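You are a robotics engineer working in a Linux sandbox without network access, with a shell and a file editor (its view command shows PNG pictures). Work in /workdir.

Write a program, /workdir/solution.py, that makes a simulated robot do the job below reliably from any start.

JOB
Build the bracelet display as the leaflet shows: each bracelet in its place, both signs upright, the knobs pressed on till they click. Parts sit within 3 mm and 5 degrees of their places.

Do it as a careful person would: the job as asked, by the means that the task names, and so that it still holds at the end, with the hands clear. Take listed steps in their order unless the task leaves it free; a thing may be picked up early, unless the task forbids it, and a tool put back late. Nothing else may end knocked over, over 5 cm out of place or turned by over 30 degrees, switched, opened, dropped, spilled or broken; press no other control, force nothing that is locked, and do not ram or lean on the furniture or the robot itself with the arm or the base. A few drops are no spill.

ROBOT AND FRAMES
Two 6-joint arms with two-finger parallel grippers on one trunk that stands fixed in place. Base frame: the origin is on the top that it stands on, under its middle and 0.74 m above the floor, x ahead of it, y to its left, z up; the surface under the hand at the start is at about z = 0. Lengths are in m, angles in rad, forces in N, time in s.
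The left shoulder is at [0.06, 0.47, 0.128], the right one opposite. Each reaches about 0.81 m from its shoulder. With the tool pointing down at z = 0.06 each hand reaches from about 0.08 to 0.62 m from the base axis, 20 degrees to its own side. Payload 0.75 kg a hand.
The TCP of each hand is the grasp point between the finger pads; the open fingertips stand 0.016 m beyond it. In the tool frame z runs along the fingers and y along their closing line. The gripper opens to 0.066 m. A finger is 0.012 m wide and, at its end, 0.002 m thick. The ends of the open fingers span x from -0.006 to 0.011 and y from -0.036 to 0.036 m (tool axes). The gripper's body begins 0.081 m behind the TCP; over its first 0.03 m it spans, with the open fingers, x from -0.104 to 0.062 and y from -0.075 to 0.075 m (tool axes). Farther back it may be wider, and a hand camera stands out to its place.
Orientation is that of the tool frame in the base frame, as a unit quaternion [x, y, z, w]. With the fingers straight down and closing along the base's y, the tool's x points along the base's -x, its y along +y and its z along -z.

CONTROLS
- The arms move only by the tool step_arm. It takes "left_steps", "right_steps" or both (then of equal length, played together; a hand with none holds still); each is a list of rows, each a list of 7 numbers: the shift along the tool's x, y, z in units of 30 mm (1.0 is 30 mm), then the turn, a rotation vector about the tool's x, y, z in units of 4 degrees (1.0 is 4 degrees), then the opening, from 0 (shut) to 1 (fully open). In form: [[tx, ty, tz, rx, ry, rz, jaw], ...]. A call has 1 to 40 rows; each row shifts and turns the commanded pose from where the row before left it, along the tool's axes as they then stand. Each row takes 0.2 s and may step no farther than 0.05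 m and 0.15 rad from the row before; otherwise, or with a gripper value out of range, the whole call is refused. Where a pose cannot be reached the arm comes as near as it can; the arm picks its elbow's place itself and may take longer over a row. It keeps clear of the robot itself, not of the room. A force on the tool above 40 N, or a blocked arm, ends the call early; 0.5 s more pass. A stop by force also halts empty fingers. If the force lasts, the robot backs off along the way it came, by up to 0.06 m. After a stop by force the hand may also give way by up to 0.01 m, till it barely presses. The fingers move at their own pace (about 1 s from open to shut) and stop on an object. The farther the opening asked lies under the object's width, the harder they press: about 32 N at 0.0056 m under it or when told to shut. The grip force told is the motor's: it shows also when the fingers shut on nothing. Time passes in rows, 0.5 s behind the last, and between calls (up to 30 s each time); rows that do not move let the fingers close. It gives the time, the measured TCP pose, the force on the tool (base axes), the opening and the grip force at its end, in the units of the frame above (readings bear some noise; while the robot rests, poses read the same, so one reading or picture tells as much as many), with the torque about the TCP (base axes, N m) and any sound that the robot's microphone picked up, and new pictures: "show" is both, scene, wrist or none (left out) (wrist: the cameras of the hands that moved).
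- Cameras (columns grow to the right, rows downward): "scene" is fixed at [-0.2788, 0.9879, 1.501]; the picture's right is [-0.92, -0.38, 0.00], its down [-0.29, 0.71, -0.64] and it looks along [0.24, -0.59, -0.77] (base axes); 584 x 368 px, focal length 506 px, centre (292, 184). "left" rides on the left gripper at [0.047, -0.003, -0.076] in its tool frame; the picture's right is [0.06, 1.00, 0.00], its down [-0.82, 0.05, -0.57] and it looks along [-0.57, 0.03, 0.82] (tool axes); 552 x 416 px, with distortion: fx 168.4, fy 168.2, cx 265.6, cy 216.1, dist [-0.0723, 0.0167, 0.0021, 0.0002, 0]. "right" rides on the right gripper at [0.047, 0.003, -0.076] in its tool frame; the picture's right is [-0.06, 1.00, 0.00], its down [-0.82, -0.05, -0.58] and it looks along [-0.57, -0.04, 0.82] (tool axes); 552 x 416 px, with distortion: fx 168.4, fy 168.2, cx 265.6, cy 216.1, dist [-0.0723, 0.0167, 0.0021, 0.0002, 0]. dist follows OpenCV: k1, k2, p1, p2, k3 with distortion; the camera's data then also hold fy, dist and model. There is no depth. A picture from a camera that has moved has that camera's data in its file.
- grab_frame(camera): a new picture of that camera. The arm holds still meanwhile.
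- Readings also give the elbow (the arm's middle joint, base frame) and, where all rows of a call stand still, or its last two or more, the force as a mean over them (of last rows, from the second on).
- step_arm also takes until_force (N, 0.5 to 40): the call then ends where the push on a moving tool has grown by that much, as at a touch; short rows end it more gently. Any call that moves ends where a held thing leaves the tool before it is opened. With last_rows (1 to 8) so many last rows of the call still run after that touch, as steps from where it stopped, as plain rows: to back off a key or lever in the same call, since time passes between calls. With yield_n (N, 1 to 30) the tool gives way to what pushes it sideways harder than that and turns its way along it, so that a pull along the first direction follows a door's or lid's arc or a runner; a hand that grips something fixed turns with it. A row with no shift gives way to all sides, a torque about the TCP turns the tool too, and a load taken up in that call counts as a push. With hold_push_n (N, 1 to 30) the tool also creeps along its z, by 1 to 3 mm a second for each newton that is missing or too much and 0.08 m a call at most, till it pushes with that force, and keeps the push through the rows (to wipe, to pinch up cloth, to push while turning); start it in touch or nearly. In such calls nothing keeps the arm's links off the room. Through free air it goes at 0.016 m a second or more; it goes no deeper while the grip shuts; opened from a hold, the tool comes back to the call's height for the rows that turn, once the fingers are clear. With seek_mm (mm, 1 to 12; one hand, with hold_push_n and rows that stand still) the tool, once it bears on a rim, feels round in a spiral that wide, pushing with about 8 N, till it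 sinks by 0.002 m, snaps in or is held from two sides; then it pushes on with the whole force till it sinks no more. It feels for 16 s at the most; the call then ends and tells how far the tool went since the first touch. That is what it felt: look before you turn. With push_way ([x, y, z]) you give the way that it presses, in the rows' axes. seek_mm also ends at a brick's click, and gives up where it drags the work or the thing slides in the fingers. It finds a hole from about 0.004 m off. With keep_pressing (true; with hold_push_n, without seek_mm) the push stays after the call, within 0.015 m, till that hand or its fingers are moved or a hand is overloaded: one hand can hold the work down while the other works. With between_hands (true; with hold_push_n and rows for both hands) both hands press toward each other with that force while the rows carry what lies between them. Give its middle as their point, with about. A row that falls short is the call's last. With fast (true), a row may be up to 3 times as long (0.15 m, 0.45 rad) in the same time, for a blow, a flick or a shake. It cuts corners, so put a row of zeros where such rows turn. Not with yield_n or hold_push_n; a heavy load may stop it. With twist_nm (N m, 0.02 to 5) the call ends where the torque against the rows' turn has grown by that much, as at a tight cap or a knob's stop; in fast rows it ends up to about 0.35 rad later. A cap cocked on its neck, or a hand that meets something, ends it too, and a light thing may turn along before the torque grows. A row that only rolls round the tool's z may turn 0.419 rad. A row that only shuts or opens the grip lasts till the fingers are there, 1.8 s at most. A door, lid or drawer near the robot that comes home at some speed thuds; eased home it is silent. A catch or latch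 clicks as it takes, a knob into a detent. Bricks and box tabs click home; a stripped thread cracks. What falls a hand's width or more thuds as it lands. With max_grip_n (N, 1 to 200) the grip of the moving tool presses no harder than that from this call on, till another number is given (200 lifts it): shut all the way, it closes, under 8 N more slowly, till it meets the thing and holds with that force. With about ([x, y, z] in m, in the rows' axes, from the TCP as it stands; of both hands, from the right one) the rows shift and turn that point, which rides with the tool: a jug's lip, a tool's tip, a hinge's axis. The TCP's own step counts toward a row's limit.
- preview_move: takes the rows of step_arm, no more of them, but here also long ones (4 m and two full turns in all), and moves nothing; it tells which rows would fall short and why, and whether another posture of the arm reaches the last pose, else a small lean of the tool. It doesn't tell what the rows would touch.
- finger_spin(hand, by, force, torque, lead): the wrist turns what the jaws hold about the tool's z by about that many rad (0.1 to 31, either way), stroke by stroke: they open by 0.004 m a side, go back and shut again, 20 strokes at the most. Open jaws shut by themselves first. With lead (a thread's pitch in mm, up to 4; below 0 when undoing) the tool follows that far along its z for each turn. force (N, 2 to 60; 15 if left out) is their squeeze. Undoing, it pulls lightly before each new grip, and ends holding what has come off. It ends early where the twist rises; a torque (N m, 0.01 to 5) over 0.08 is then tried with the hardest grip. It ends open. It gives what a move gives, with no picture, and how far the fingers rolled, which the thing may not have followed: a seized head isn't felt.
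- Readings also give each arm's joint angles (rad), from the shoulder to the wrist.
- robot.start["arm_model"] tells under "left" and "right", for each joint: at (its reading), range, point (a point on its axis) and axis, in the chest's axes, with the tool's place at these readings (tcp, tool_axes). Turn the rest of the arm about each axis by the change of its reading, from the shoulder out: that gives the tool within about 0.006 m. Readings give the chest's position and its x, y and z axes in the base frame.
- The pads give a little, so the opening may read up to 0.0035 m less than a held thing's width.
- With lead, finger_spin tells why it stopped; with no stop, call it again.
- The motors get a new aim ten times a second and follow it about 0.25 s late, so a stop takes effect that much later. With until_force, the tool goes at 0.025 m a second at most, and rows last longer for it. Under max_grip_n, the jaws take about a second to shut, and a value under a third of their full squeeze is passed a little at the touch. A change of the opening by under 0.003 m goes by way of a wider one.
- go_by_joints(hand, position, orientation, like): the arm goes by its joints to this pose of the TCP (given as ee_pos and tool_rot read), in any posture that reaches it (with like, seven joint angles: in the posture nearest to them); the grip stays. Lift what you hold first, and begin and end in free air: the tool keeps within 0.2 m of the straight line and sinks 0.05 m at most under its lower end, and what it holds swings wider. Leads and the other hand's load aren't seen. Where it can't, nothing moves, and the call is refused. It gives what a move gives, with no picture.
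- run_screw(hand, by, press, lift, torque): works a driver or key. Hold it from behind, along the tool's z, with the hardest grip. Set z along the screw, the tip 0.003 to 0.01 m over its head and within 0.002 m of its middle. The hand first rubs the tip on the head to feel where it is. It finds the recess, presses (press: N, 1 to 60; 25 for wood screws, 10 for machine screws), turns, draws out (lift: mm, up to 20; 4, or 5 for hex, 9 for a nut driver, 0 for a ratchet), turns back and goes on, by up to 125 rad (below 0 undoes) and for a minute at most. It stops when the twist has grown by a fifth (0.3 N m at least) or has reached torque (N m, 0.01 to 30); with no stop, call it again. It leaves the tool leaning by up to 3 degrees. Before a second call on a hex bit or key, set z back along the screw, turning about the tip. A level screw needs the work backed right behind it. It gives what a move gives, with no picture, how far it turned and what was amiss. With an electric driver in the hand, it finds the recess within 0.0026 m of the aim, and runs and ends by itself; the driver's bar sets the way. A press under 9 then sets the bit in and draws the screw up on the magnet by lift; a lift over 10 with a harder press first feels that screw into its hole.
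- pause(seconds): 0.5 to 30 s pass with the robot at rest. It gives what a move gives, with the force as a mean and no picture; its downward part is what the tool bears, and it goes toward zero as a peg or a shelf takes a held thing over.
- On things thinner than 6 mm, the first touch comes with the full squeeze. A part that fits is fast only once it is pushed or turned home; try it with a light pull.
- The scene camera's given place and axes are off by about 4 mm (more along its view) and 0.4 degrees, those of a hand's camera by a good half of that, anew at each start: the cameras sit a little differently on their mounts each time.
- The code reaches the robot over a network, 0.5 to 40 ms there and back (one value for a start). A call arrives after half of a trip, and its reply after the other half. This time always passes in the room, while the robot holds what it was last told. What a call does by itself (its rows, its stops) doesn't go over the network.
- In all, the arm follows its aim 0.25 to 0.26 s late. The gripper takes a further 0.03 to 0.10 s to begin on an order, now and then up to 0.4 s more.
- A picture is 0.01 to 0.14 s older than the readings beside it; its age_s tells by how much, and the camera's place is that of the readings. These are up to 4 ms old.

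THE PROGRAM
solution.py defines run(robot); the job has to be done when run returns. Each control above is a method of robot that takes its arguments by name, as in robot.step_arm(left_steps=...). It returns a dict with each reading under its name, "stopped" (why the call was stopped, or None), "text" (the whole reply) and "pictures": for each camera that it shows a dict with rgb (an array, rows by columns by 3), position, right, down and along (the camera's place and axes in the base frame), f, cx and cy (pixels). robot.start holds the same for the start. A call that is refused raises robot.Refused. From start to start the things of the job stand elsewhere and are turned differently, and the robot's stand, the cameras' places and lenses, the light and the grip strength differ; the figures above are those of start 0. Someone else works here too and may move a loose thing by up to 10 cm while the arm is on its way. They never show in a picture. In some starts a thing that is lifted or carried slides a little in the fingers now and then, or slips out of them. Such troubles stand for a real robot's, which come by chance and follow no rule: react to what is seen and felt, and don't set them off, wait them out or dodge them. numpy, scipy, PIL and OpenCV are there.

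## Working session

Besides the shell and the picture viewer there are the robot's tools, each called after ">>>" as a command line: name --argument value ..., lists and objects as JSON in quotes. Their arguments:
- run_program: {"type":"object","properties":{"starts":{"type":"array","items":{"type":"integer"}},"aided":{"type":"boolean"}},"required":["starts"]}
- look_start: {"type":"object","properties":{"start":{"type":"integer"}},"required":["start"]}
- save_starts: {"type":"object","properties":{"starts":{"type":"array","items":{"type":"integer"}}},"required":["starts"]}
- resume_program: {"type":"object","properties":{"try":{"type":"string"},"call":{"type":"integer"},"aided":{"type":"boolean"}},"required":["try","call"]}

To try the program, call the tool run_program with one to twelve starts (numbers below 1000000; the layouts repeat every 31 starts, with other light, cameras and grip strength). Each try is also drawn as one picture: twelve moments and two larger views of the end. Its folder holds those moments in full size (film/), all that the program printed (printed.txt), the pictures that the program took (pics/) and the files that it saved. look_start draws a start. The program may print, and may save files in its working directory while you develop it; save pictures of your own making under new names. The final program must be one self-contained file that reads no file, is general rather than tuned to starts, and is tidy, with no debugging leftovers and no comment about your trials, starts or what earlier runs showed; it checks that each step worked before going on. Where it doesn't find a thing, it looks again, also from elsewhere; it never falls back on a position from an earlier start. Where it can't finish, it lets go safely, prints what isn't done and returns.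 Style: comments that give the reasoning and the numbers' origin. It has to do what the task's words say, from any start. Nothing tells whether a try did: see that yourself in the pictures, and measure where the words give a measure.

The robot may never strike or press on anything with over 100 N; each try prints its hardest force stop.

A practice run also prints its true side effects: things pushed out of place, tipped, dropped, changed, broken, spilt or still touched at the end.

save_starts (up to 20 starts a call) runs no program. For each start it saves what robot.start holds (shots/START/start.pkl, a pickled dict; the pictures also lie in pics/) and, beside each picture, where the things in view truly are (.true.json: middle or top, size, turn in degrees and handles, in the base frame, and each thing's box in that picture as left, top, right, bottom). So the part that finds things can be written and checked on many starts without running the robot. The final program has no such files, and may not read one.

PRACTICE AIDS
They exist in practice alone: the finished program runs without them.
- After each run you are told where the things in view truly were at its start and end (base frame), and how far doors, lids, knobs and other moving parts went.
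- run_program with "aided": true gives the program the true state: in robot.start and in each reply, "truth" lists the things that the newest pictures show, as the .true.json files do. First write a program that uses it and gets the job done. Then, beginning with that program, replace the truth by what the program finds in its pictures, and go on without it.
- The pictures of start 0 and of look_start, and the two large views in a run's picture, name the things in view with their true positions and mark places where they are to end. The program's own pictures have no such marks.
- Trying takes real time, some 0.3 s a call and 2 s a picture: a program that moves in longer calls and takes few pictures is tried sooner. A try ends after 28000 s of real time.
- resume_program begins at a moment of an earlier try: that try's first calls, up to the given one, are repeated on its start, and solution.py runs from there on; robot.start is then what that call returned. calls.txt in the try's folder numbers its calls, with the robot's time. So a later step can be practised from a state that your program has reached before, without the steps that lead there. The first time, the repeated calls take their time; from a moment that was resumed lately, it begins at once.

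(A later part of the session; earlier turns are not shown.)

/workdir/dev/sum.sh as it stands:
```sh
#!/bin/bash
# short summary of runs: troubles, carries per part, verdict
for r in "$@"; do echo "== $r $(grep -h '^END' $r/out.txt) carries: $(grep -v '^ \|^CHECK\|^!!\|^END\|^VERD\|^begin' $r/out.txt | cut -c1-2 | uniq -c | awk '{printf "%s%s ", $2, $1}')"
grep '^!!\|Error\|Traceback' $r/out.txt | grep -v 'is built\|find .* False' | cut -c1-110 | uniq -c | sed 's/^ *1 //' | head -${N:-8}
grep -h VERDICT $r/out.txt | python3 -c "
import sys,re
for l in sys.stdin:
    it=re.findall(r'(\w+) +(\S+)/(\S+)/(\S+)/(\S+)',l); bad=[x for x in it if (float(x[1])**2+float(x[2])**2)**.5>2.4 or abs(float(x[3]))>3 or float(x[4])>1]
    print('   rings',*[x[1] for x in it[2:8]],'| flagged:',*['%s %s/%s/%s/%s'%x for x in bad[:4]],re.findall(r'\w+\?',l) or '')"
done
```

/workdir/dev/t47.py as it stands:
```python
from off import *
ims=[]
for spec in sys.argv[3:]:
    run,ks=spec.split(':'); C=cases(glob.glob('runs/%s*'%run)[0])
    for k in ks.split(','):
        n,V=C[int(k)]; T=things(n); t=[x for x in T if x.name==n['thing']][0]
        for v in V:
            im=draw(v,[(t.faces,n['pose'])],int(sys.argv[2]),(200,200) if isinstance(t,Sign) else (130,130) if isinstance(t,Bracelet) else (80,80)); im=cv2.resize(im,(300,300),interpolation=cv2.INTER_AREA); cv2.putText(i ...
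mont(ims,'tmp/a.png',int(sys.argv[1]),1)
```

>>> run_program --starts '[33,35,47,61,54,39,20]' --aided true

```text
start 33: the program ran to its end; ended at 461 s after 365 calls; force stops 0; side effects: none; picture: runs/033_start33/film.png
truly, at the start (base frame, m): display base middle [0.36, -0.08, 0.022], turned -90.0 degrees; display roll middle [0.366, 0.209, 0.049], turned 172.0 degrees; display roll middle [0.475, -0.104, 0.049], turned 64.0 degrees; purple bracelet middle [0.074, -0.25, 0.009], turned 64.0 degrees; teal bracelet middle [0.17, 0.088, 0.009], turned 51.0 degrees; pink bracelet middle [0.187, -0.211, 0.009], turned -85.0 degrees; yellow bracelet middle [0.499, 0.212, 0.009], turned -175.0 degrees; white bracelet middle [0.422, 0.104, 0.009], turned -105.0 degrees; grey bracelet middle [0.34, -0.269, 0.009], turned 3.0 degrees; top bar middle [0.151, -0.102, 0.019], turned -17.0 degrees; header sign middle [0.27, -0.388, 0.035], turned -102.0 degrees; price sign middle [0.212, -0.376, 0.03], turned -102.0 degrees; brass knob middle [0.305, 0.245, 0.011], turned -178.0 degrees; brass knob middle [0.191, 0.194, 0.011], turned 84.0 degrees; bar rest middle [0.184, -0.059, 0.006], turned -69.0 degrees; hand crank middle [0.404, 0.32, 0.031], turned -180.0 degrees
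truly, at the end (base frame, m): display base middle [0.36, -0.08, 0.022], turned -90.0 degrees; display roll middle [0.374, -0.018, 0.071], turned 179.0 degrees; display roll middle [0.374, -0.142, 0.071], turned 151.0 degrees; purple bracelet middle [0.074, -0.25, 0.009], turned 64.0 degrees; teal bracelet middle [0.17, 0.088, 0.009], turned 51.0 degrees; pink bracelet middle [0.187, -0.211, 0.009], turned -85.0 degrees; yellow bracelet middle [0.499, 0.212, 0.009], turned -175.0 degrees; white bracelet middle [0.422, 0.104, 0.009], turned -105.0 degrees; grey bracelet middle [0.34, -0.269, 0.009], turned 3.0 degrees; top bar middle [0.373, -0.08, 0.11], turned -90.0 degrees; header sign middle [0.27, -0.388, 0.035], turned -102.0 degrees; price sign middle [0.212, -0.376, 0.03], turned -102.0 degrees; brass knob middle [0.374, -0.018, 0.121], turned -16.0 degrees; brass knob middle [0.374, -0.142, 0.121], turned 178.0 degrees; cover plate middle [0.26, 0.397, 0.013], turned -90.0 degrees; sign holder middle [0.241, -0.382, 0.01], turned -102.0 degrees

start 35: the program ran to its end; ended at 385 s after 296 calls; force stops 0; side effects: none; picture: runs/033_start35/film.png
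truly, at the start (base frame, m): display base middle [0.36, -0.08, 0.022], turned -90.0 degrees; display roll middle [0.449, 0.222, 0.049], turned -43.0 degrees; display roll middle [0.502, -0.41, 0.049], turned 95.0 degrees; purple bracelet middle [0.405, -0.41, 0.009], turned 94.0 degrees; teal bracelet middle [0.215, 0.06, 0.009], turned 73.0 degrees; pink bracelet middle [0.411, -0.256, 0.009], turned -167.0 degrees; yellow bracelet middle [0.463, 0.102, 0.009], turned 123.0 degrees; white bracelet middle [0.136, 0.208, 0.009], turned 43.0 degrees; grey bracelet middle [0.21, -0.206, 0.009], turned 23.0 degrees; top bar middle [0.474, -0.105, 0.01], turned 71.0 degrees; header sign middle [0.297, -0.384, 0.035], turned -79.0 degrees; price sign middle [0.238, -0.396, 0.03], turned -79.0 degrees; brass knob middle [0.322, 0.139, 0.011], turned 57.0 degrees; brass knob middle [0.134, 0.028, 0.011], turned -180.0 degrees; bar rest middle [0.21, -0.08, 0.006], turned -90.0 degrees; sign holder middle [0.267, -0.39, 0.01], turned -79.0 degrees
truly, at the end (base frame, m): display base middle [0.36, -0.08, 0.022], turned -90.0 degrees; display roll middle [0.374, -0.018, 0.071], turned -48.0 degrees; display roll middle [0.374, -0.142, 0.071], turned 99.0 degrees; purple bracelet middle [0.405, -0.41, 0.009], turned 94.0 degrees; teal bracelet middle [0.215, 0.06, 0.009], turned 73.0 degrees; pink bracelet middle [0.411, -0.256, 0.009], turned -167.0 degrees; yellow bracelet middle [0.463, 0.102, 0.009], turned 123.0 degrees; white bracelet middle [0.136, 0.208, 0.009], turned 43.0 degrees; grey bracelet middle [0.21, -0.206, 0.009], turned 23.0 degrees; top bar middle [0.373, -0.08, 0.11], turned 90.0 degrees; header sign middle [0.297, -0.384, 0.035], turned -79.0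 degrees; price sign middle [0.238, -0.396, 0.03], turned -79.0 degrees; brass knob middle [0.374, -0.018, 0.121], turned 57.0 degrees; brass knob middle [0.374, -0.142, 0.121], turned 107.0 degrees; cover plate middle [0.26, 0.397, 0.013], turned -90.0 degrees; sign holder middle [0.267, -0.39, 0.01], turned -79.0 degrees

start 47: the program ran to its end; ended at 536 s after 436 calls; force stops 0; side effects: none; picture: runs/033_start47/film.png
truly, at the start (base frame, m): display base middle [0.344, -0.094, 0.022], turned -90.0 degrees; display roll middle [0.39, 0.181, 0.049], turned -175.0 degrees; display roll middle [0.476, -0.055, 0.049], turned 32.0 degrees; purple bracelet middle [0.14, -0.284, 0.009], turned 3.0 degrees; teal bracelet middle [0.383, 0.096, 0.009], turned 154.0 degrees; pink bracelet middle [0.406, -0.342, 0.009], turned 10.0 degrees; yellow bracelet middle [0.551, 0.213, 0.009], turned 167.0 degrees; white bracelet middle [0.207, 0.229, 0.009], turned -133.0 degrees; grey bracelet middle [0.086, -0.121, 0.009], turned -1.0 degrees; top bar middle [0.185, 0.066, 0.01], turned -148.0 degrees; header sign middle [0.292, -0.363, 0.035], turned -79.0 degrees; price sign middle [0.233, -0.374, 0.03], turned -79.0 degrees; brass knob middle [0.328, 0.175, 0.011], turned -153.0 degrees; brass knob middle [0.467, 0.044, 0.011], turned -77.0 degrees; bar rest middle [0.21, -0.08, 0.006], turned -90.0 degrees; hand crank middle [0.404, 0.32, 0.031], turned -180.0 degrees
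truly, at the end (base frame, m): display base middle [0.344, -0.094, 0.022], turned -90.0 degrees; display roll middle [0.359, -0.032, 0.071], turned -161.0 degrees; display roll middle [0.358, -0.156, 0.071], turned 28.0 degrees; purple bracelet middle [0.14, -0.284, 0.009], turned 3.0 degrees; teal bracelet middle [0.383, 0.096, 0.009], turned 154.0 degrees; pink bracelet middle [0.406, -0.342, 0.009], turned 10.0 degrees; yellow bracelet middle [0.551, 0.213, 0.009], turned 167.0 degrees; white bracelet middle [0.207, 0.229, 0.009], turned -133.0 degrees; grey bracelet middle [0.086, -0.121, 0.009], turned -1.0 degrees; top bar middle [0.359, -0.094, 0.11], turned -90.0 degrees; header sign middle [0.292, -0.363, 0.035], turned -79.0 degrees; price sign middle [0.233, -0.374, 0.03], turned -79.0 degrees; brass knob middle [0.359, -0.032, 0.121], turned -107.0 degrees; brass knob middle [0.358, -0.156, 0.121], turned 168.0 degrees; cover plate middle [0.26, 0.397, 0.013], turned -90.0 degrees; sign holder middle [0.263, -0.369, 0.01], turned -79.0 degrees

start 61: the program ran to its end; ended at 553 s after 395 calls; force stops 0; side effects: none; picture: runs/033_start61/film.png
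truly, at the start (base frame, m): display base middle [0.376, -0.086, 0.022], turned -99.0 degrees; display roll middle [0.433, 0.259, 0.049], turned -14.0 degrees; display roll middle [0.21, -0.426, 0.049], turned 80.0 degrees; purple bracelet middle [0.097, -0.331, 0.009], turned -69.0 degrees; teal bracelet middle [0.133, -0.013, 0.009], turned 178.0 degrees; pink bracelet middle [0.349, -0.299, 0.009], turned 171.0 degrees; yellow bracelet middle [0.434, 0.132, 0.009], turned 111.0 degrees; white bracelet middle [0.255, 0.217, 0.009], turned -83.0 degrees; grey bracelet middle [0.583, -0.424, 0.009], turned -164.0 degrees; top bar middle [0.219, -0.103, 0.022], turned 80.0 degrees; header sign middle [0.262, -0.313, 0.035], turned -92.0 degrees; price sign middle [0.203, -0.31, 0.03], turned -92.0 degrees; brass knob middle [0.084, 0.053, 0.011], turned 141.0 degrees; brass knob middle [0.358, 0.106, 0.011], turned 61.0 degrees; leaflet middle [0.608, -0.017, 0.133], turned -92.0 degrees; bar rest middle [0.232, -0.141, 0.006], turned -70.0 degrees
truly, at the end (base frame, m): display base middle [0.375, -0.084, 0.022], turned -99.0 degrees; display roll middle [0.399, -0.025, 0.071], turned -19.0 degrees; display roll middle [0.38, -0.147, 0.071], turned -102.0 degrees; purple bracelet middle [0.097, -0.331, 0.009], turned -69.0 degrees; teal bracelet middle [0.133, -0.013, 0.009], turned 178.0 degrees; pink bracelet middle [0.349, -0.299, 0.009], turned 171.0 degrees; yellow bracelet middle [0.437, 0.135, 0.009], turned 112.0 degrees; white bracelet middle [0.255, 0.217, 0.009], turned -83.0 degrees; grey bracelet middle [0.583, -0.424, 0.009], turned -164.0 degrees; top bar middle [0.389, -0.086, 0.11], turned -99.0 degrees; header sign middle [0.262, -0.313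, 0.035], turned -92.0 degrees; price sign middle [0.203, -0.31, 0.03], turned -92.0 degrees; brass knob middle [0.084, 0.053, 0.011], turned 141.0 degrees; brass knob middle [0.148, 0.1, 0.011], turned -33.0 degrees; cover plate middle [0.26, 0.397, 0.013], turned -90.0 degrees; cord hook middle [0.39, 0.425, 0.029], turned -90.0 degrees

start 54: the program ran to its end; ended at 775 s after 600 calls; force stops 0; side effects: none; picture: runs/033_start54/film.png
truly, at the start (base frame, m): display base middle [0.337, -0.079, 0.022], turned -91.0 degrees; display roll middle [0.145, 0.225, 0.049], turned -14.0 degrees; display roll middle [0.449, -0.099, 0.049], turned 163.0 degrees; purple bracelet middle [0.091, -0.234, 0.009], turned -25.0 degrees; teal bracelet middle [0.22, 0.035, 0.009], turned 0.0 degrees; pink bracelet middle [0.449, -0.266, 0.009], turned 21.0 degrees; yellow bracelet middle [0.407, 0.114, 0.009], turned 65.0 degrees; white bracelet middle [0.284, 0.144, 0.009], turned -6.0 degrees; grey bracelet middle [0.387, -0.438, 0.009], turned 59.0 degrees; top bar middle [0.13, -0.093, 0.01], turned -85.0 degrees; header sign middle [0.291, -0.371, 0.035], turned -117.0 degrees; price sign middle [0.238, -0.344, 0.03], turned -117.0 degrees; brass knob middle [0.147, 0.079, 0.011], turned 151.0 degrees; brass knob middle [0.215, 0.15, 0.011], turned 28.0 degrees; bar rest middle [0.21, -0.08, 0.006], turned -90.0 degrees; hand crank middle [0.404, 0.32, 0.031], turned -180.0 degrees
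truly, at the end (base frame, m): display base middle [0.337, -0.079, 0.022], turned -91.0 degrees; display roll middle [0.352, -0.018, 0.071], turned 26.0 degrees; display roll middle [0.35, -0.141, 0.071], turned 163.0 degrees; purple bracelet middle [0.35, -0.02, 0.031], turned -156.0 degrees; teal bracelet middle [0.349, -0.14, 0.031], turned 154.0 degrees; pink bracelet middle [0.349, -0.017, 0.049], turned 179.0 degrees; yellow bracelet middle [0.347, -0.141, 0.049], turned 178.0 degrees; white bracelet middle [0.349, -0.015, 0.067], turned 155.0 degrees; grey bracelet middle [0.347, -0.143, 0.067], turned -156.0 degrees; top bar middle [0.352, -0.079, 0.11], turned 89.0 degrees; header sign middle [0.352, -0.079, 0.135], turned 89.0 degrees; price sign middle [0.293, -0.078, 0.042], turned 90.0 degrees; brass knob middle [0.35, -0.141, 0.121], turned 152.0 degrees; brass knob middle [0.352, -0.018, 0.121], turned 90.0 degrees; cover plate middle [0.26, 0.397, 0.013], turned -90.0 degrees; sign holder middle [0.265, -0.358, 0.01], turned -117.0 degrees

start 39: the program ran to its end; ended at 977 s after 816 calls; force stops 0; side effects: none; picture: runs/033_start39/film.png
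truly, at the start (base frame, m): display base middle [0.402, -0.116, 0.022], turned -112.0 degrees; display roll middle [0.357, 0.2, 0.049], turned -88.0 degrees; display roll middle [0.04, -0.311, 0.049], turned -103.0 degrees; purple bracelet middle [0.111, -0.165, 0.009], turned 67.0 degrees; teal bracelet middle [0.108, 0.062, 0.009], turned -84.0 degrees; pink bracelet middle [0.548, -0.337, 0.009], turned 33.0 degrees; yellow bracelet middle [0.338, 0.095, 0.009], turned -166.0 degrees; white bracelet middle [0.231, 0.087, 0.009], turned 56.0 degrees; grey bracelet middle [0.329, -0.362, 0.009], turned 162.0 degrees; top bar middle [0.181, -0.056, 0.017], turned -174.0 degrees; header sign middle [0.211, -0.289, 0.035], turned -89.0 degrees; price sign middle [0.151, -0.29, 0.03], turned -89.0 degrees; brass knob middle [0.387, 0.273, 0.011], turned 82.0 degrees; brass knob middle [0.127, 0.134, 0.011], turned 70.0 degrees; bar rest middle [0.21, -0.08, 0.006], turned -90.0 degrees; hand crank middle [0.404, 0.32, 0.031], turned -180.0 degrees
truly, at the end (base frame, m): display base middle [0.402, -0.117, 0.022], turned -111.0 degrees; display roll middle [0.438, -0.064, 0.071], turned -66.0 degrees; display roll middle [0.393, -0.179, 0.071], turned -98.0 degrees; purple bracelet middle [0.436, -0.063, 0.031], turned -176.0 degrees; teal bracelet middle [0.391, -0.176, 0.031], turned 134.0 degrees; pink bracelet middle [0.436, -0.063, 0.049], turned 158.0 degrees; yellow bracelet middle [0.39, -0.177, 0.049], turned 159.0 degrees; white bracelet middle [0.437, -0.062, 0.067], turned 134.0 degrees; grey bracelet middle [0.391, -0.18, 0.067], turned -176.0 degrees; top bar middle [0.415, -0.121, 0.11], turned -111.0 degrees; header sign middle [0.415, -0.121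, 0.135], turned 69.0 degrees; price sign middle [0.362, -0.1, 0.042], turned 68.0 degrees; brass knob middle [0.438, -0.064, 0.121], turned -74.0 degrees; brass knob middle [0.393, -0.179, 0.121], turned 53.0 degrees; cover plate middle [0.26, 0.397, 0.013], turned -90.0 degrees; cord hook middle [0.39, 0.375, 0.029], turned -90.0 degrees

start 20: the program ran to its end; ended at 817 s after 651 calls; force stops 0; side effects: none; picture: runs/033_start20/film.png
truly, at the start (base frame, m): display base middle [0.339, -0.079, 0.022], turned -85.0 degrees; display roll middle [0.341, 0.241, 0.049], turned -62.0 degrees; display roll middle [0.414, -0.428, 0.049], turned -6.0 degrees; purple bracelet middle [0.143, -0.2, 0.009], turned -145.0 degrees; teal bracelet middle [0.167, 0.039, 0.009], turned 142.0 degrees; pink bracelet middle [0.44, -0.273, 0.009], turned 4.0 degrees; yellow bracelet middle [0.455, 0.099, 0.009], turned -18.0 degrees; white bracelet middle [0.31, 0.132, 0.009], turned 23.0 degrees; grey bracelet middle [0.331, -0.262, 0.009], turned 29.0 degrees; top bar middle [0.462, -0.058, 0.01], turned -94.0 degrees; header sign middle [0.352, -0.381, 0.035], turned -81.0 degrees; price sign middle [0.293, -0.39, 0.03], turned -81.0 degrees; brass knob middle [0.466, 0.181, 0.011], turned 145.0 degrees; brass knob middle [0.13, -0.055, 0.011], turned -103.0 degrees; bar rest middle [0.21, -0.08, 0.006], turned -90.0 degrees; hand crank middle [0.404, 0.32, 0.031], turned -180.0 degrees
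truly, at the end (base frame, m): display base middle [0.339, -0.079, 0.022], turned -85.0 degrees; display roll middle [0.347, -0.016, 0.071], turned -40.0 degrees; display roll middle [0.359, -0.139, 0.071], turned -3.0 degrees; purple bracelet middle [0.345, -0.018, 0.031], turned -151.0 degrees; teal bracelet middle [0.356, -0.138, 0.031], turned 160.0 degrees; pink bracelet middle [0.345, -0.017, 0.049], turned -176.0 degrees; yellow bracelet middle [0.356, -0.14, 0.049], turned -175.0 degrees; white bracelet middle [0.344, -0.015, 0.067], turned 160.0 degrees; grey bracelet middle [0.356, -0.14, 0.067], turned -150.0 degrees; top bar middle [0.353, -0.078, 0.11], turned -85.0 degrees; header sign middle [0.353, -0.079, 0.135], turned 95.0 degrees; price sign middle [0.295, -0.082, 0.042], turned 95.0 degrees; brass knob middle [0.347, -0.016, 0.121], turned 156.0 degrees; brass knob middle [0.359, -0.139, 0.121], turned 176.0 degrees; cover plate middle [0.26, 0.397, 0.013], turned -90.0 degrees; sign holder middle [0.326, -0.385, 0.01], turned -81.0 degrees
```

```bash
cd /workdir; N=14 dev/sum.sh runs/033*
```

```text
== runs/033_start20 END t 817.3 cpu 78 carries: di2 pu1 te1 pi3 ye2 wh1 gr2 to1 br2 pr1 he1 
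   rings 0.5 0.7 0.9 0.7 0.7 1.1 | flagged: 
== runs/033_start33 END t 461.0 cpu 41 carries: di4 to1 br5 
!! display roll: it isn't in the fingers
!! find display roll [471.1 -152.4 16.8] T[0.5 -0.5 0.6]t90
!! DROP brass knob 0.4 [342.4 136.6 109.7]
!! brass knob: injected drop
!! find brass knob [366.5 184.0 10.7] T[-0.2 -0.8 -0.0]t90
!! DROP brass knob 0.6 [301.8 -12.8 122.0]
!! brass knob: injected drop
!! find brass knob [307.5 -10.6 21.3] T[0.2 -0.0 0.9]
!! Not done: purple bracelet, teal bracelet, pink bracelet, yellow bracelet, white bracelet, grey bracelet, pr
   rings 381.9 307.0 266.8 376.7 134.1 132.4 | flagged: purp 381.9/-22/-141/0 teal 307.0/-22/-104/0 pink 266.8/-40/95/0 yell 376.7/-40/5/0 
== runs/033_start35 END t 384.7 cpu 35 carries: di2 to1 br4 
!! DROP brass knob 0.0 [328.5 139.7 73.6]
!! brass knob: injected drop
!! find brass knob [391.5 68.4 -0.4] T[-1.9 1.2 0.6]
!! DROP brass knob 0.1 [161.6 -1.7 77.4]
!! brass knob: injected drop
!! find brass knob [92.1 5.7 -1.1] T[-0.2 -0.6 3.0]
!! Not done: purple bracelet, teal bracelet, pink bracelet, yellow bracelet, white bracelet, grey bracelet, pr
   rings 396.2 255.4 240.7 257.9 328.4 179.0 | flagged: purp 396.2/-22/-111/0 teal 255.4/-22/-82/0 pink 240.7/-40/13/0 yell 257.9/-40/-57/0 
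== runs/033_start39 END t 977.1 cpu 93 carries: di2 pu1 te2 pi2 ye2 wh2 gr1 to1 br2 pr1 he2 
   rings 2.2 1.8 1.5 1.8 1.8 1.1 | flagged: 
== runs/033_start47 END t 536.0 cpu 60 carries: di2 to1 br10 
!! DROP brass knob 0.2 [336.5 146.9 84.2]
!! brass knob: injected drop
!! find brass knob [369.5 221.2 10.8] T[0.4 -0.6 0.7]t90
!! DROP brass knob 0.7 [390.6 -110.6 130.0]
!! brass knob: injected drop
!! find brass knob [382.7 -119.3 21.7] T[0.8 2.0 1.1]
!! brass knob: no grasp is in reach and clear
!! find brass knob [379.0 -110.5 32.8] T[-1.6 1.8 0.5]
!! brass knob: no grasp is in reach and clear
!! find brass knob [383.1 -118.8 22.0] T[0.5 1.5 0.9]
      2 !! brass knob: no clear way
!! Not done: purple bracelet, teal bracelet, pink bracelet, yellow bracelet, white bracelet, grey bracelet, pr
   rings 335.3 252.2 313.8 417.2 302.4 277.2 | flagged: purp 335.3/-22/158/0 teal 252.2/-22/-1/0 pink 313.8/-40/-170/0 yell 417.2/-40/-13/0 
== runs/033_start54 END t 774.5 cpu 72 carries: di2 pu1 te1 pi2 ye2 wh1 gr1 to1 br2 pr1 he1 
   rings 1.7 1.8 0.2 0.2 1.0 0.6 | flagged: 
== runs/033_start61 END t 553.2 cpu 68 carries: di2 to1 br14 
!! DROP brass knob 0.1 [347.7 88.1 77.5]
!! brass knob: injected drop
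!! find brass knob [374.7 72.9 10.8] T[2.2 -0.2 -0.1]t90
!! brass knob: it isn't in the fingers
!! find brass knob [293.5 8.1 11.2] T[-3.6 -0.3 -0.5]t120
!! brass knob: no grasp is in reach and clear
!! find brass knob [310.7 9.7 11.2] T[-0.0 0.4 -0.6]t120
!! brass knob: it isn't in the fingers
!! find brass knob [315.8 19.0 0.1] T[-4.2 -0.5 4.1]t38
      2 !! brass knob: the fingers are held up
!! brass knob: no grasp is in reach and clear
!! find brass knob [316.6 18.9 0.3] T[-6.9 -1.5 2.9]t35
!! Giving up: the brass knob won't go into its place.
!! Not done: purple bracelet, teal bracelet, pink bracelet, yellow bracelet, white bracelet, grey bracelet, br
   rings 428.4 277.8 278.4 285.8 284.1 344.7 | flagged: purp 428.4/-22/95/0 teal 277.8/-22/32/0 pink 278.4/-40/0/0 yell 285.8/-40/-59/0 
```

```bash
cd /workdir; sed -n "/CHECKPOINT 9 /,/END/p" runs/033_start61/out.txt | grep -v "base#\|settle" | cut -c1-110 | head -70; echo; sed -n "/CHECKPOINT 10 /,/END/p" runs/033_start47/out.txt | grep -v "base#\|settle" | cut -c1-110 | head -50
```

```text
CHECKPOINT 9 call 176 t 235.4 cpu 28
brass c176 l g0 y195 l-36 $0.4 
 look#25 1.00 [0.2 1.1 -0.0][0.0 -0.0 2.2] T[2.1 -0.7 1.3]
 last#26 0.98 [-0.5 0.1 -0.0][0.0 -0.0 -0.1]
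 held#27  w21.2 [-0.1 0.1 -0.1][-0.0 0.0 -0.0]
 held#28   [0.0 0.0 0.0][-0.0 -0.0 -0.0]
!! DROP brass knob 0.1 [347.7 88.1 77.5]
!! brass knob: injected drop
 look#29 0.57 [0.2 -0.3 -9.4][0.9 -9.1 1.5] T[1.0 0.1 9.4]t90
!! find brass knob [374.7 72.9 10.8] T[2.2 -0.2 -0.1]t90
brass c205 l g1 y345 l51 $0.1 relay[240.0 0.0] t0
 look#30 0.96 [0.3 -0.3 -0.2][-0.0 0.0 -0.3] T[1.9 0.2 0.1]t90
 last#31 0.93 [-0.6 0.2 -0.1][-0.0 0.0 0.2]
 held#32  w20.8 [0.0 -0.0 -0.0][0.0 0.0 -0.0]
 held#33   [0.0 0.0 0.0][0.0 0.0 -0.0]
 held#34   [0.0 0.0 0.0][-0.0 0.0 -0.0]
 release [0.5 -0.2 -0.6]
brass c235 r g0 y15 l-24 $0.1 
 look#35 1.00 [1.2 2.3 -1.2][0.0 0.0 -0.5] T[1.1 -0.1 1.5]
 last#36 0.95 [0.1 -0.2 -0.0][0.0 0.0 0.0]
 held#37  w20.9 [-1.3 -0.3 -0.6][0.0 0.0 -0.0]
!! brass knob: it isn't in the fingers
 look#38 0.53 [1.8 -0.8 -12.9][-1.7 -5.4 0.3] T[-0.7 0.4 13.1]t120
!! find brass knob [293.5 8.1 11.2] T[-3.6 -0.3 -0.5]t120
brass c268 l g1 y165 l-90 $6.0 relay[191.3 55.0] t90
 look#39 0.61 [-0.9 -0.6 0.1][-0.0 -0.0 0.8] T[-2.7 0.2 -0.6]t120
 look#40 0.44 [3.5 3.2 -0.3][0.0 0.0 0.4] T[-5.7 -3.0 0.5]t120
brass c273 r g1 y0 l-39 $inf relay[240.0 0.0] t0
!! brass knob: no grasp is in reach and clear
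 look#41 0.48 [2.6 -2.5 -6.1][5.2 -5.7 2.3] T[-1.2 0.8 6.2]t120
!! find brass knob [310.7 9.7 11.2] T[-0.0 0.4 -0.6]t120
brass c278 r g1 y165 l-39 $0.0 relay[220.0 -80.0] t0
 look#42 0.89 [-1.7 2.1 -0.0][0.0 -0.0 8.3] T[1.2 -0.2 -0.5]t120
 look#43 0.35 [-1.5 -0.0 0.6][0.0 -0.0 -0.9] T[2.3 -0.4 -0.4]t120
 last#44 0.81 [0.1 -0.3 0.2][0.0 -0.0 0.3]
 held#45  w20.8 [0.0 0.0 -0.0][0.0 -0.0 -0.0]
!! brass knob: it isn't in the fingers
 look#46 0.57 [-2.4 -0.7 -5.8][7.1 -0.4 3.3] T[1.9 -1.1 9.9]t38
!! find brass knob [315.8 19.0 0.1] T[-4.2 -0.5 4.1]t38
brass c305 r g0 y165 l-24 $0.3 
 look#47 0.61 [-5.8 -0.5 0.5][0.0 -0.0 1.9] T[1.6 0.0 3.6]t38
 look#48 0.56 [0.2 -0.0 -7.2][7.1 2.8 -3.4] T[1.9 -1.3 11.3]t38
brass c311 r g1 y195 l-39 $8.7 relay[220.0 -80.0] t0
 look#49 0.65 [1.8 -0.4 -0.4][-0.0 -0.0 -5.8] T[0.2 -0.2 4.1]t38
 look#50 0.43 [-2.0 -2.6 0.2][-0.0 -0.0 -0.5] T[1.8 2.2 4.0]t38
brass c316 r g1 y345 l141 $10.9 relay[91.3 -125.0] t90
 look#51 0.80 [0.6 0.5 -0.6][0.0 0.0 -0.6] T[-6.4 -1.8 4.6]t38
 look#52 0.15 [-2.3 -0.2 -3.8][-1.7 1.1 0.3] T[-3.4 -1.2 8.0]t38
 last#53 0.70 [0.5 0.4 0.2][0.0 -0.0 0.2]
!! brass knob: the fingers are held up
brass c331 r g1 y0 l141 $15.5 relay[91.3 -125.0] t90
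 look#54 0.74 [0.7 0.1 -0.2][0.0 0.0 1.6] T[-7.1 -2.2 4.8]t38
 look#55 0.28 [-3.9 0.3 -3.0][-1.3 -6.2 1.2] T[-3.8 -2.1 7.1]t38
 last#56 0.86 [0.9 0.2 0.4][-0.0 -0.0 -0.1]
!! brass knob: the fingers are held up
brass c356 r g1 y0 l-39 $inf relay[240.0 0.0] t0
!! brass knob: no grasp is in reach and clear
 look#57 0.54 [-3.6 -1.9 -7.7][3.2 -2.5 0.5] T[-1.6 -2.0 10.9]t35
!! find brass knob [316.6 18.9 0.3] T[-6.9 -1.5 2.9]t35
brass c361 r g0 y180 l-24 $0.6 
 look#58 0.62 [-6.6 -0.1 0.3][0.0 0.0 -5.1] T[-0.3 -1.4 2.6]t35
 look#59 0.50 [0.5 -0.1 -6.9][6.2 -1.7 6.5] T[-1.1 -2.4 10.1]t35
brass c367 l g1 y195 l-39 $2.5 relay[240.0 0.0] t0
 look#60 0.74 [1.7 -0.5 -0.9][0.0 -0.0 -5.8] T[-2.1 -1.8 3.8]t35
 look#61 0.42 [-2.8 -2.4 0.0][-0.0 -0.0 2.2] T[0.2 0.6 3.2]t35
brass c373 l g1 y0 l141 $6.0 relay[131.3 105.0] t90
 look#62 0.77 [0.1 0.4 -0.4][0.0 0.0 -3.3] T[-8.5 -2.1 4.3]t35
 look#63 0.40 [-8.3 -2.6 -0.2][-0.0 0.0 2.0] T[0.3 0.5 3.4]t35
 last#64 0.79 [-0.5 -0.6 -0.0][0.0 0.0 -0.2]
 held#65  w21.0 [-0.0 0.0 0.0][0.0 -0.0 0.0]

CHECKPOINT 10 call 282 t 352.1 cpu 32
brass c282 r g0 y285 l-36 $2.3 
 look#41 1.00 [-0.4 0.0 -0.2][0.0 0.0 -1.6] T[1.0 0.9 1.8]
 last#42 1.00 [0.2 0.0 -0.0][0.0 0.0 -0.1]
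 held#43  w21.6 [0.1 -0.3 0.1][0.0 -0.0 -0.0]
 held#44   [0.0 0.0 0.0][0.0 -0.0 0.0]
!! DROP brass knob 0.7 [390.6 -110.6 130.0]
!! brass knob: injected drop
 look#45 0.66 [1.4 -2.6 -10.2][4.5 13.7 3.3] T[2.9 0.9 10.7]
!! find brass knob [382.7 -119.3 21.7] T[0.8 2.0 1.1]
brass c323 r g0 y0 l-24 $5.6 
 look#46 0.64 [0.5 1.6 0.1][0.0 0.0 -5.7] T[0.2 0.4 1.1]
 look#47 0.35 [0.9 -2.7 -0.9][-0.0 -0.0 -1.6] T[-0.7 3.1 1.8]
brass c328 r g1 y0 l-39 $inf relay[120.0 0.0] t0
!! brass knob: no grasp is in reach and clear
 look#48 0.59 [0.6 -3.2 -12.6][5.6 5.9 2.3] T[2.0 -1.1 13.3]
!! find brass knob [379.0 -110.5 32.8] T[-1.6 1.8 0.5]
brass c332 r g1 y0 l-39 $inf relay[120.0 0.0] t0
!! brass knob: no grasp is in reach and clear
 look#49 0.58 [0.7 0.2 -12.3][2.4 5.8 -0.1] T[1.8 -1.4 13.1]
!! find brass knob [383.1 -118.8 22.0] T[0.5 1.5 0.9]
brass c336 r g0 y0 l-24 $5.0 
 look#50 0.71 [0.4 0.5 -0.2][-0.0 -0.0 3.4] T[0.1 0.9 1.1]
 look#51 0.53 [-0.6 -2.4 -7.2][12.6 19.9 1.3] T[4.3 1.1 7.1]
 held#53  w21.2 [1.9 -0.1 0.8][0.0 -0.0 0.0] T[1.8 0.5 1.2]
 held#54   [0.0 -0.0 0.0][-0.0 -0.0 0.0] T[1.8 1.2 0.3]
!! brass knob: no clear way
 held#55   [-0.0 0.0 0.0][0.0 0.0 -0.0] T[1.9 1.5 0.5]
 release [-0.9 -1.5 -0.3]
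brass c370 r g0 y0 l-24 $5.7 
 look#56 0.74 [0.7 -1.3 0.2][-0.0 0.0 -0.5] T[0.4 1.2 0.9]
 look#57 0.49 [1.1 -1.0 -4.6][-16.8 22.7 3.3] T[3.2 5.2 4.1]
 held#59  w20.9 [1.5 0.0 0.7][-0.0 0.0 -0.0] T[1.8 1.3 0.8]
 held#60   [-0.0 0.0 0.0][-0.0 -0.0 0.0] T[1.3 1.1 0.7]t1
!! brass knob: no clear way
 held#61   [-0.0 0.0 0.0][0.0 0.0 -0.0] T[1.8 0.6 0.7]
 release [-1.9 0.1 0.5]
brass c401 r g0 y0 l-24 $6.8 
 look#62 0.61 [-0.1 -0.5 0.0][-0.0 0.0 5.4] T[-0.4 1.7 0.9]
 look#63 0.44 [-0.9 -2.6 -6.2][6.9 1.8 1.3] T[0.8 3.0 6.9]
 held#65  w21.4 [1.5 -0.0 0.7][-0.0 0.0 -0.0] T[1.1 1.0 0.7]
 held#66   [0.0 -0.0 -0.0][-0.0 -0.0 0.0] T[1.9 1.4 0.3]t1
 held#67   [-0.0 -0.0 0.0][-0.0 0.0 -0.0] T[0.6 0.1 0.4]
 feel 10 10 o4 3
 release [0.8 -0.4 0.4] snap
!! Not done: purple bracelet, teal bracelet, pink bracelet, yellow bracelet, white bracelet, grey bracelet, pr
END t 536.0 cpu 60
```

```bash
cd /workdir; python3 dev/t47.py 6 3 033_start61:39,42,47,49,58,60 2>&1 | tail -3; grep -n "" runs/033_start61/out.txt | tail -22 | cut -c1-110
```

```text
97:brass c356 r g1 y0 l-39 $inf relay[240.0 0.0] t0
98:!! brass knob: no grasp is in reach and clear
99: look#57 0.54 [-3.6 -1.9 -7.7][3.2 -2.5 0.5] T[-1.6 -2.0 10.9]t35
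100:!! find brass knob [316.6 18.9 0.3] T[-6.9 -1.5 2.9]t35
101:brass c361 r g0 y180 l-24 $0.6 
102: look#58 0.62 [-6.6 -0.1 0.3][0.0 0.0 -5.1] T[-0.3 -1.4 2.6]t35
103: look#59 0.50 [0.5 -0.1 -6.9][6.2 -1.7 6.5] T[-1.1 -2.4 10.1]t35
104:brass c367 l g1 y195 l-39 $2.5 relay[240.0 0.0] t0
105: look#60 0.74 [1.7 -0.5 -0.9][0.0 -0.0 -5.8] T[-2.1 -1.8 3.8]t35
106: look#61 0.42 [-2.8 -2.4 0.0][-0.0 -0.0 2.2] T[0.2 0.6 3.2]t35
107:brass c373 l g1 y0 l141 $6.0 relay[131.3 105.0] t90
108: look#62 0.77 [0.1 0.4 -0.4][0.0 0.0 -3.3] T[-8.5 -2.1 4.3]t35
109: look#63 0.40 [-8.3 -2.6 -0.2][-0.0 0.0 2.0] T[0.3 0.5 3.4]t35
110: last#64 0.79 [-0.5 -0.6 -0.0][0.0 0.0 -0.2]
111: held#65  w21.0 [-0.0 0.0 0.0][0.0 -0.0 0.0]
112: held#66   [0.0 0.0 0.0][0.0 0.0 -0.0]
113: held#67   [0.0 -0.0 -0.0][0.0 -0.0 0.0]
114: release [-0.9 0.8 -1.7]
115:!! Giving up: the brass knob won't go into its place.
116:!! Not done: purple bracelet, teal bracelet, pink bracelet, yellow bracelet, white bracelet, grey bracelet
117:END t 553.2 cpu 68
118:VERDICT disp 0.5/0/0/0 disp 1.0/0/-0/0 purp 428.4/-22/95/0 teal 277.8/-22/32/0 pink 278.4/-40/0/0 yell 285
```

View /workdir/tmp/a.png

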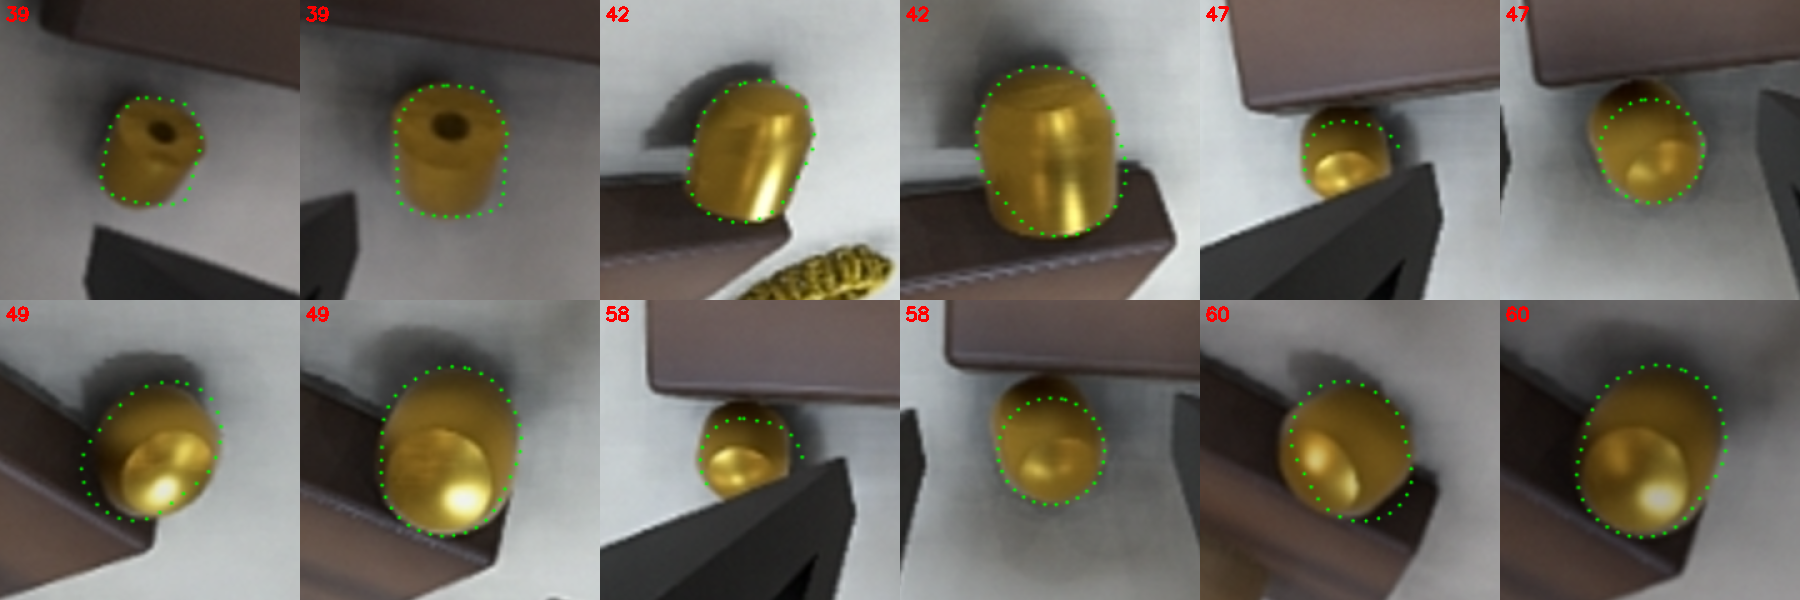

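```bash
cd /workdir; cat src/22_ringfit.py src/40_calibration.py; awk 'length>140' dev/prog.py | wc -l; awk 'length>130' dev/prog.py | wc -l; awk 'length>120' dev/prog.py | wc -l; python3 -c "import pyflakes" 2>&1
```

```text
# The mean outline of a braid (mm); it is as if it began a little under the table.
RING = hoop([(23, 2.6), (23, 12.6), (25, 16.6), (28.6, 16.6), (30.7, 12.6), (30.7, 2.6), (28.6, -1.4), (25, -1.4)])
KNOT_ANGLES = np.arange(0, 360, 1.0) * DEG


def fit_ring(views, pose, paint, others, reach):
    """Centre a bracelet in the plane of this pose and turn its x to the knot, if that shows. Gives the pose, and how clear it is.

    A braid has no clean outline, and the white and grey ones differ from the table mostly by their texture. So the look
    of ring and background is learnt on the spot, and the silhouette is moved to where the pixels look most like ring.
    On the display, its roll and each bracelet under it are backgrounds of their own.
    """
    cell = 0.6 * MM
    half = int((0.046 + reach) / cell)
    plane = grid([-half, -half], [half + 1, half + 1], 1) * cell + 9 * MM * UP
    radius = np.hypot(plane[..., 0], plane[..., 1])
    stack = [other for other in others if np.linalg.norm((other.pose - pose)[:2, 3]) < 20 * MM]

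    def blur(image, size):
        return cv2.GaussianBlur(image, (0, 0), size * MM / cell)

    hidden = [view.covered(others) for view in views]
    for reach in (reach, reach / 2, 2 * MM):
        steps = int(reach / cell)
        places, knots, clearness = 0, 0, []
        for view, covered in zip(views, hidden):
            pixels = view.project(apply(pose, plane))
            shown = view.shows(pixels, covered, pose[2, 3] + 18 * MM)
            colour = blur(view.colour(sample(view.rgb, pixels)), 0.4)
            texture = np.log(blur(np.abs(blur(colour[..., 0], 0.3) - blur(colour[..., 0], 1.45)), 1.3) + 0.008)
            looks = np.dstack([colour, texture])
            ring = sample(view.mask(RING, pose).astype(np.float32), pixels)
            near = blur(ring, 1.5)
            inside, outside = shown & (near > 0.7), shown & (near < 0.1) & (radius < 0.048)
            foreign = [shown & (other.paint.match(colour) > 0.2) if isinstance(other, Bracelet) else
                       (sample(view.mask(other.hull(), other.pose), pixels) > 0) & (near < 0.3) & (radius < 0.03) for other in stack]
            rest = ~np.any(foreign + [~shown], 0)
            inside &= rest & (paint.rough | (paint.match(colour) > 0.3))
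            backgrounds = [likelihood(looks, among) for among in foreign + [outside & rest] if among.sum() > 100]
            if min(inside.sum(), (outside & rest).sum()) < 300:
                continue
            odds = blur(likelihood(looks, inside) - np.max(backgrounds, 0), 0.5)
            evidence = np.float32(np.tanh(odds / 2) * shown)
            places = places + cv2.matchTemplate(evidence, ring[steps:-steps, steps:-steps], cv2.TM_CCORR)
            beyond = evidence * (near < 0.3)
            knots = knots + cv2.filter2D(beyond, -1, np.float32(radius < 5.5 * MM)[half - 10:half + 11, half - 10:half + 11])
            clearness.append((evidence[inside].mean() - evidence[outside].mean()) / 2)
        if not clearness:
            return pose, 0.0
        places = cv2.resize(places, None, fx=3, fy=3, interpolation=cv2.INTER_CUBIC)
        row, column = (np.array(np.unravel_index(places.argmax(), places.shape)) - 1) / 3 - steps
        pose = pose @ shift(column * cell, row * cell)
    circle = [half + column, half + row] + 33 * MM / cell * np.c_[np.cos(KNOT_ANGLES), np.sin(KNOT_ANGLES)]
    knots = sample(knots, circle[None])[0] * (cell / MM) ** 2 / len(clearness)
    angle = KNOT_ANGLES[knots.argmax()]
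    lead = knots.max() - knots[np.abs(wrap(KNOT_ANGLES - angle)) > 20 * DEG].max()      # mm² more than anywhere else
    weights = np.maximum(knots - knots.max() + 15, 0) * (np.abs(wrap(KNOT_ANGLES - angle)) < 12 * DEG)
    angle += weights @ wrap(KNOT_ANGLES - angle) / weights.sum()
    return pose @ turn(2, angle * (lead > 12)), np.mean(clearness)


def likelihood(looks, among):
    """Log density of each pixel's looks under a heavy-tailed bell that is fitted to the chosen pixels."""
    chosen = looks[among]
    spread = np.cov(chosen.T) + np.diag([0.05, 0.006, 0.008, 0.1]) ** 2
    gaps = looks - chosen.mean(0)
    return -0.5 * np.log(np.linalg.det(spread)) - 6 * np.log1p(((gaps @ np.linalg.inv(spread)) * gaps).sum(-1) / 8)


class Braid:
    """The pattern of a bracelet in the fingers. Its outline can't tell a slide towards the camera from one across; this can."""

    def __init__(self, view, held, others):
        around, section = (a.ravel() for a in np.meshgrid(np.arange(0, 360, 2.5) * DEG, np.arange(-45, 226, 18) * DEG))
        outwards, across, up = np.c_[np.cos(around), np.sin(around), 0 * around], np.cos(section)[:, None], np.sin(section)[:, None] * UP
        self.points = (outwards * (27 + 3.5 * across) + 7.6 * UP + 8 * up) * MM
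        eye = apply(inverse(view.tool @ held), view.pose[:3, 3])
        self.facing = (unit(2 * outwards * across + up) * unit(eye - self.points)).sum(1) > 0.5
        self.first, self.held, self.shown = view, held, self.in_sight(view, held, others)

    def in_sight(self, view, held, others):
        points = apply(view.tool @ held, self.points)
        return self.facing & view.shows(view.project(points), view.covered(others), points[:, 2])

    def follow(self, view, others):
        """The pose, slid and swivelled between the pads, in which the pattern shows best; and its correlation."""
        held, points = self.held, self.points[self.shown & self.in_sight(view, self.held, others)]
        if len(points) < 50:
            return held, 0.0

        def read(view, helds):
            """The fine light and shade at the points, for each pose in the tool's axes."""
            bright = view.colour(view.rgb)[..., 0]
            values = sample(cv2.GaussianBlur(bright, (0, 0), 0.8) - cv2.GaussianBlur(bright, (0, 0), 3), view.project(apply(view.tool @ helds, points)))
            return unit(values - values.mean(1, keepdims=True))

        pattern = read(self.first, held[None])[0]
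        for step, count in ((1.5, 8), (0.5, 3)):      # mm
            x, z = (a.ravel() * step for a in np.meshgrid(*[np.arange(-count, count + 1)] * 2))
            best = []
            for swivel in np.arange(-2, 3) * 3 * step:
                helds = shift(x * MM, 0, z * MM) @ shift(*TIP) @ turn(1, swivel * DEG) @ shift(*-TIP) @ held
                scores = read(view, helds) @ pattern - 0.002 * (np.hypot(x, z) + abs(swivel))
                best.append((scores.max(), helds[scores.argmax()]))
            score, held = max(best, key=lambda item: item[0])
        return held, score


# ------------------------------------------------------------------ calibration

class Calibration:
    """Finds each arm's joint offsets and its camera's mount.

    The fingers' outline ties the camera to the tool. The base, a plate of known size that lies flat on the table,
    is the target: seen from several postures, it has to come out at one place.
    """

    def __init__(self, arms):
        self.arms = arms
        self.mounts = {arm: np.zeros(6) for arm in arms}
        self.places = []         # x, y and yaw of the base; a new one whenever it has been moved
        self.evidence = []       # (arm, place, misfit as a function of the arm's values and the base's pose, weight)
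        for arm in arms:         # the fingertips lie no more than "some millimetres" from where they are read
            def stray(own, base, arm=arm, joints=arm.joints):
                return (arm.forward(joints + own[:, :6]) - arm.forward(joints))[:, :3, 3]
            self.evidence.append((arm, None, stray, np.eye(3) / (4 * MM) ** 2))

    def see_fingers(self, view):
        """Fit the mount to the straight edges of the fingers."""
        arm = view.arm
        points, along, outwards = [], [], []
        for side in (-1, 1):
            for a, b, out in FINGER_EDGES:
                count = int(np.linalg.norm(np.subtract(b, a)) / 5) + 4
                points.append((np.linspace(a, b, count) * MM + [0, view.opening / 2, 0]) * [1, side, 1])
                along += [unit(points[-1][-1] - points[-1][0])] * count
                outwards += [out] * count
        points, along, outwards = np.vstack(points), np.array(along), np.array(outwards)

        def seen(step, points):
            view.pose = nudged(arm.given_mount, step)
            return view.project(points)

        step, spread = self.mounts[arm], np.repeat([2 * MM, 0.2 * DEG], 3)      # the task's figures for the mount's error
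        for reach in (16, 12, 8, 5, 3, 3):
            pixels = seen(step, points)
            normals = view.normals(points, along)[1]
            normals *= np.sign(((view.project(points + 1e-4 * outwards) - pixels) * normals).sum(1))[:, None]
            found, merit = view.edges(pixels, normals, reach, BLACK)
            scale = max(0.3, reach / 6)
            result = least_squares(lambda s: np.r_[((seen(s, points) - found) * normals).sum(1) * (merit > 0.25) / scale, s / spread / 2],
                                   step, loss="cauchy", x_scale=spread)
            step = result.x
        good = np.mean((np.abs(result.fun[:-6]) < 2) & (merit > 0.25)) > 0.5
        if good:
            self.evidence.append((arm, None, lambda own, base: own[:, 6:] - step, result.jac.T @ result.jac / 4))
            self.solve()
        view.update()
        return good

    def see_base(self, view, fit):
        """Add the base's pose as this picture shows it."""
        arm, joints, seen = view.arm, view.joints, inverse(view.pose) @ fit.pose

        def misfit(own, base):
            return difference(arm.forward(joints + own[:, :6]) @ nudged(arm.given_mount, own[:, 6:]) @ seen, base)

        noise = np.diag(np.repeat([0.4 * MM, 1.2e-3], 3) ** 2)      # what the encoders' counts leave open
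        self.evidence.append((arm, len(self.places) - 1, misfit, np.linalg.inv(fit.doubt() + noise)))
        self.solve()

    def pictures(self, arm):
        """How many pictures of the base the arm has given."""
        return sum(seer is arm and place is not None for seer, place, _, _ in self.evidence)

    def base(self):
        return flat(*self.places[-1])

    def solve(self):
        # The task's 2 to 6 degrees at the tool come mostly from the two rolling joints of the wrist.
        spread = np.tile([0.02, 0.01, 0.01, 0.04, 0.02, 0.04] + [2 * MM] * 3 + [0.2 * DEG] * 3, len(self.arms))
        values = np.concatenate([np.r_[arm.offsets, self.mounts[arm]] for arm in self.arms] + self.places)
        prior = np.diag(np.r_[spread ** -2, np.full(3 * len(self.places), 1e-9)])
        nudges = np.vstack([np.zeros(len(values)), 1e-6 * np.eye(len(values))])
        for _ in range(6):
            matrix, pull = prior.copy(), -prior @ values
            own, places = np.split(values + nudges, [len(spread)], axis=1)
            for arm, place, misfit, weight in self.evidence:
                base = None if place is None else flat(*places[:, 3 * place:3 * place + 3].T)
                misfits = misfit(own[:, 12 * self.arms.index(arm):][:, :12], base)
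                slopes = (misfits[1:] - misfits[0]) / 1e-6
                weight = weight / np.sqrt(1 + misfits[0] @ weight @ misfits[0] / 16)      # no picture pulls harder than one of 4 sigma
                matrix += slopes @ weight @ slopes.T
                pull -= slopes @ weight @ misfits[0]
            values = values + np.linalg.solve(matrix, pull)
        for arm, own in zip(self.arms, values[:len(spread)].reshape(-1, 12)):
            arm.offsets, self.mounts[arm], arm.mount = own[:6], own[6:], nudged(arm.given_mount, own[6:])
        self.places = list(values[len(spread):].reshape(-1, 3))
16
54
140
Traceback (most recent call last):
  File "<string>", line 1, in <module>
    import pyflakes
ModuleNotFoundError: No module named 'pyflakes'
```

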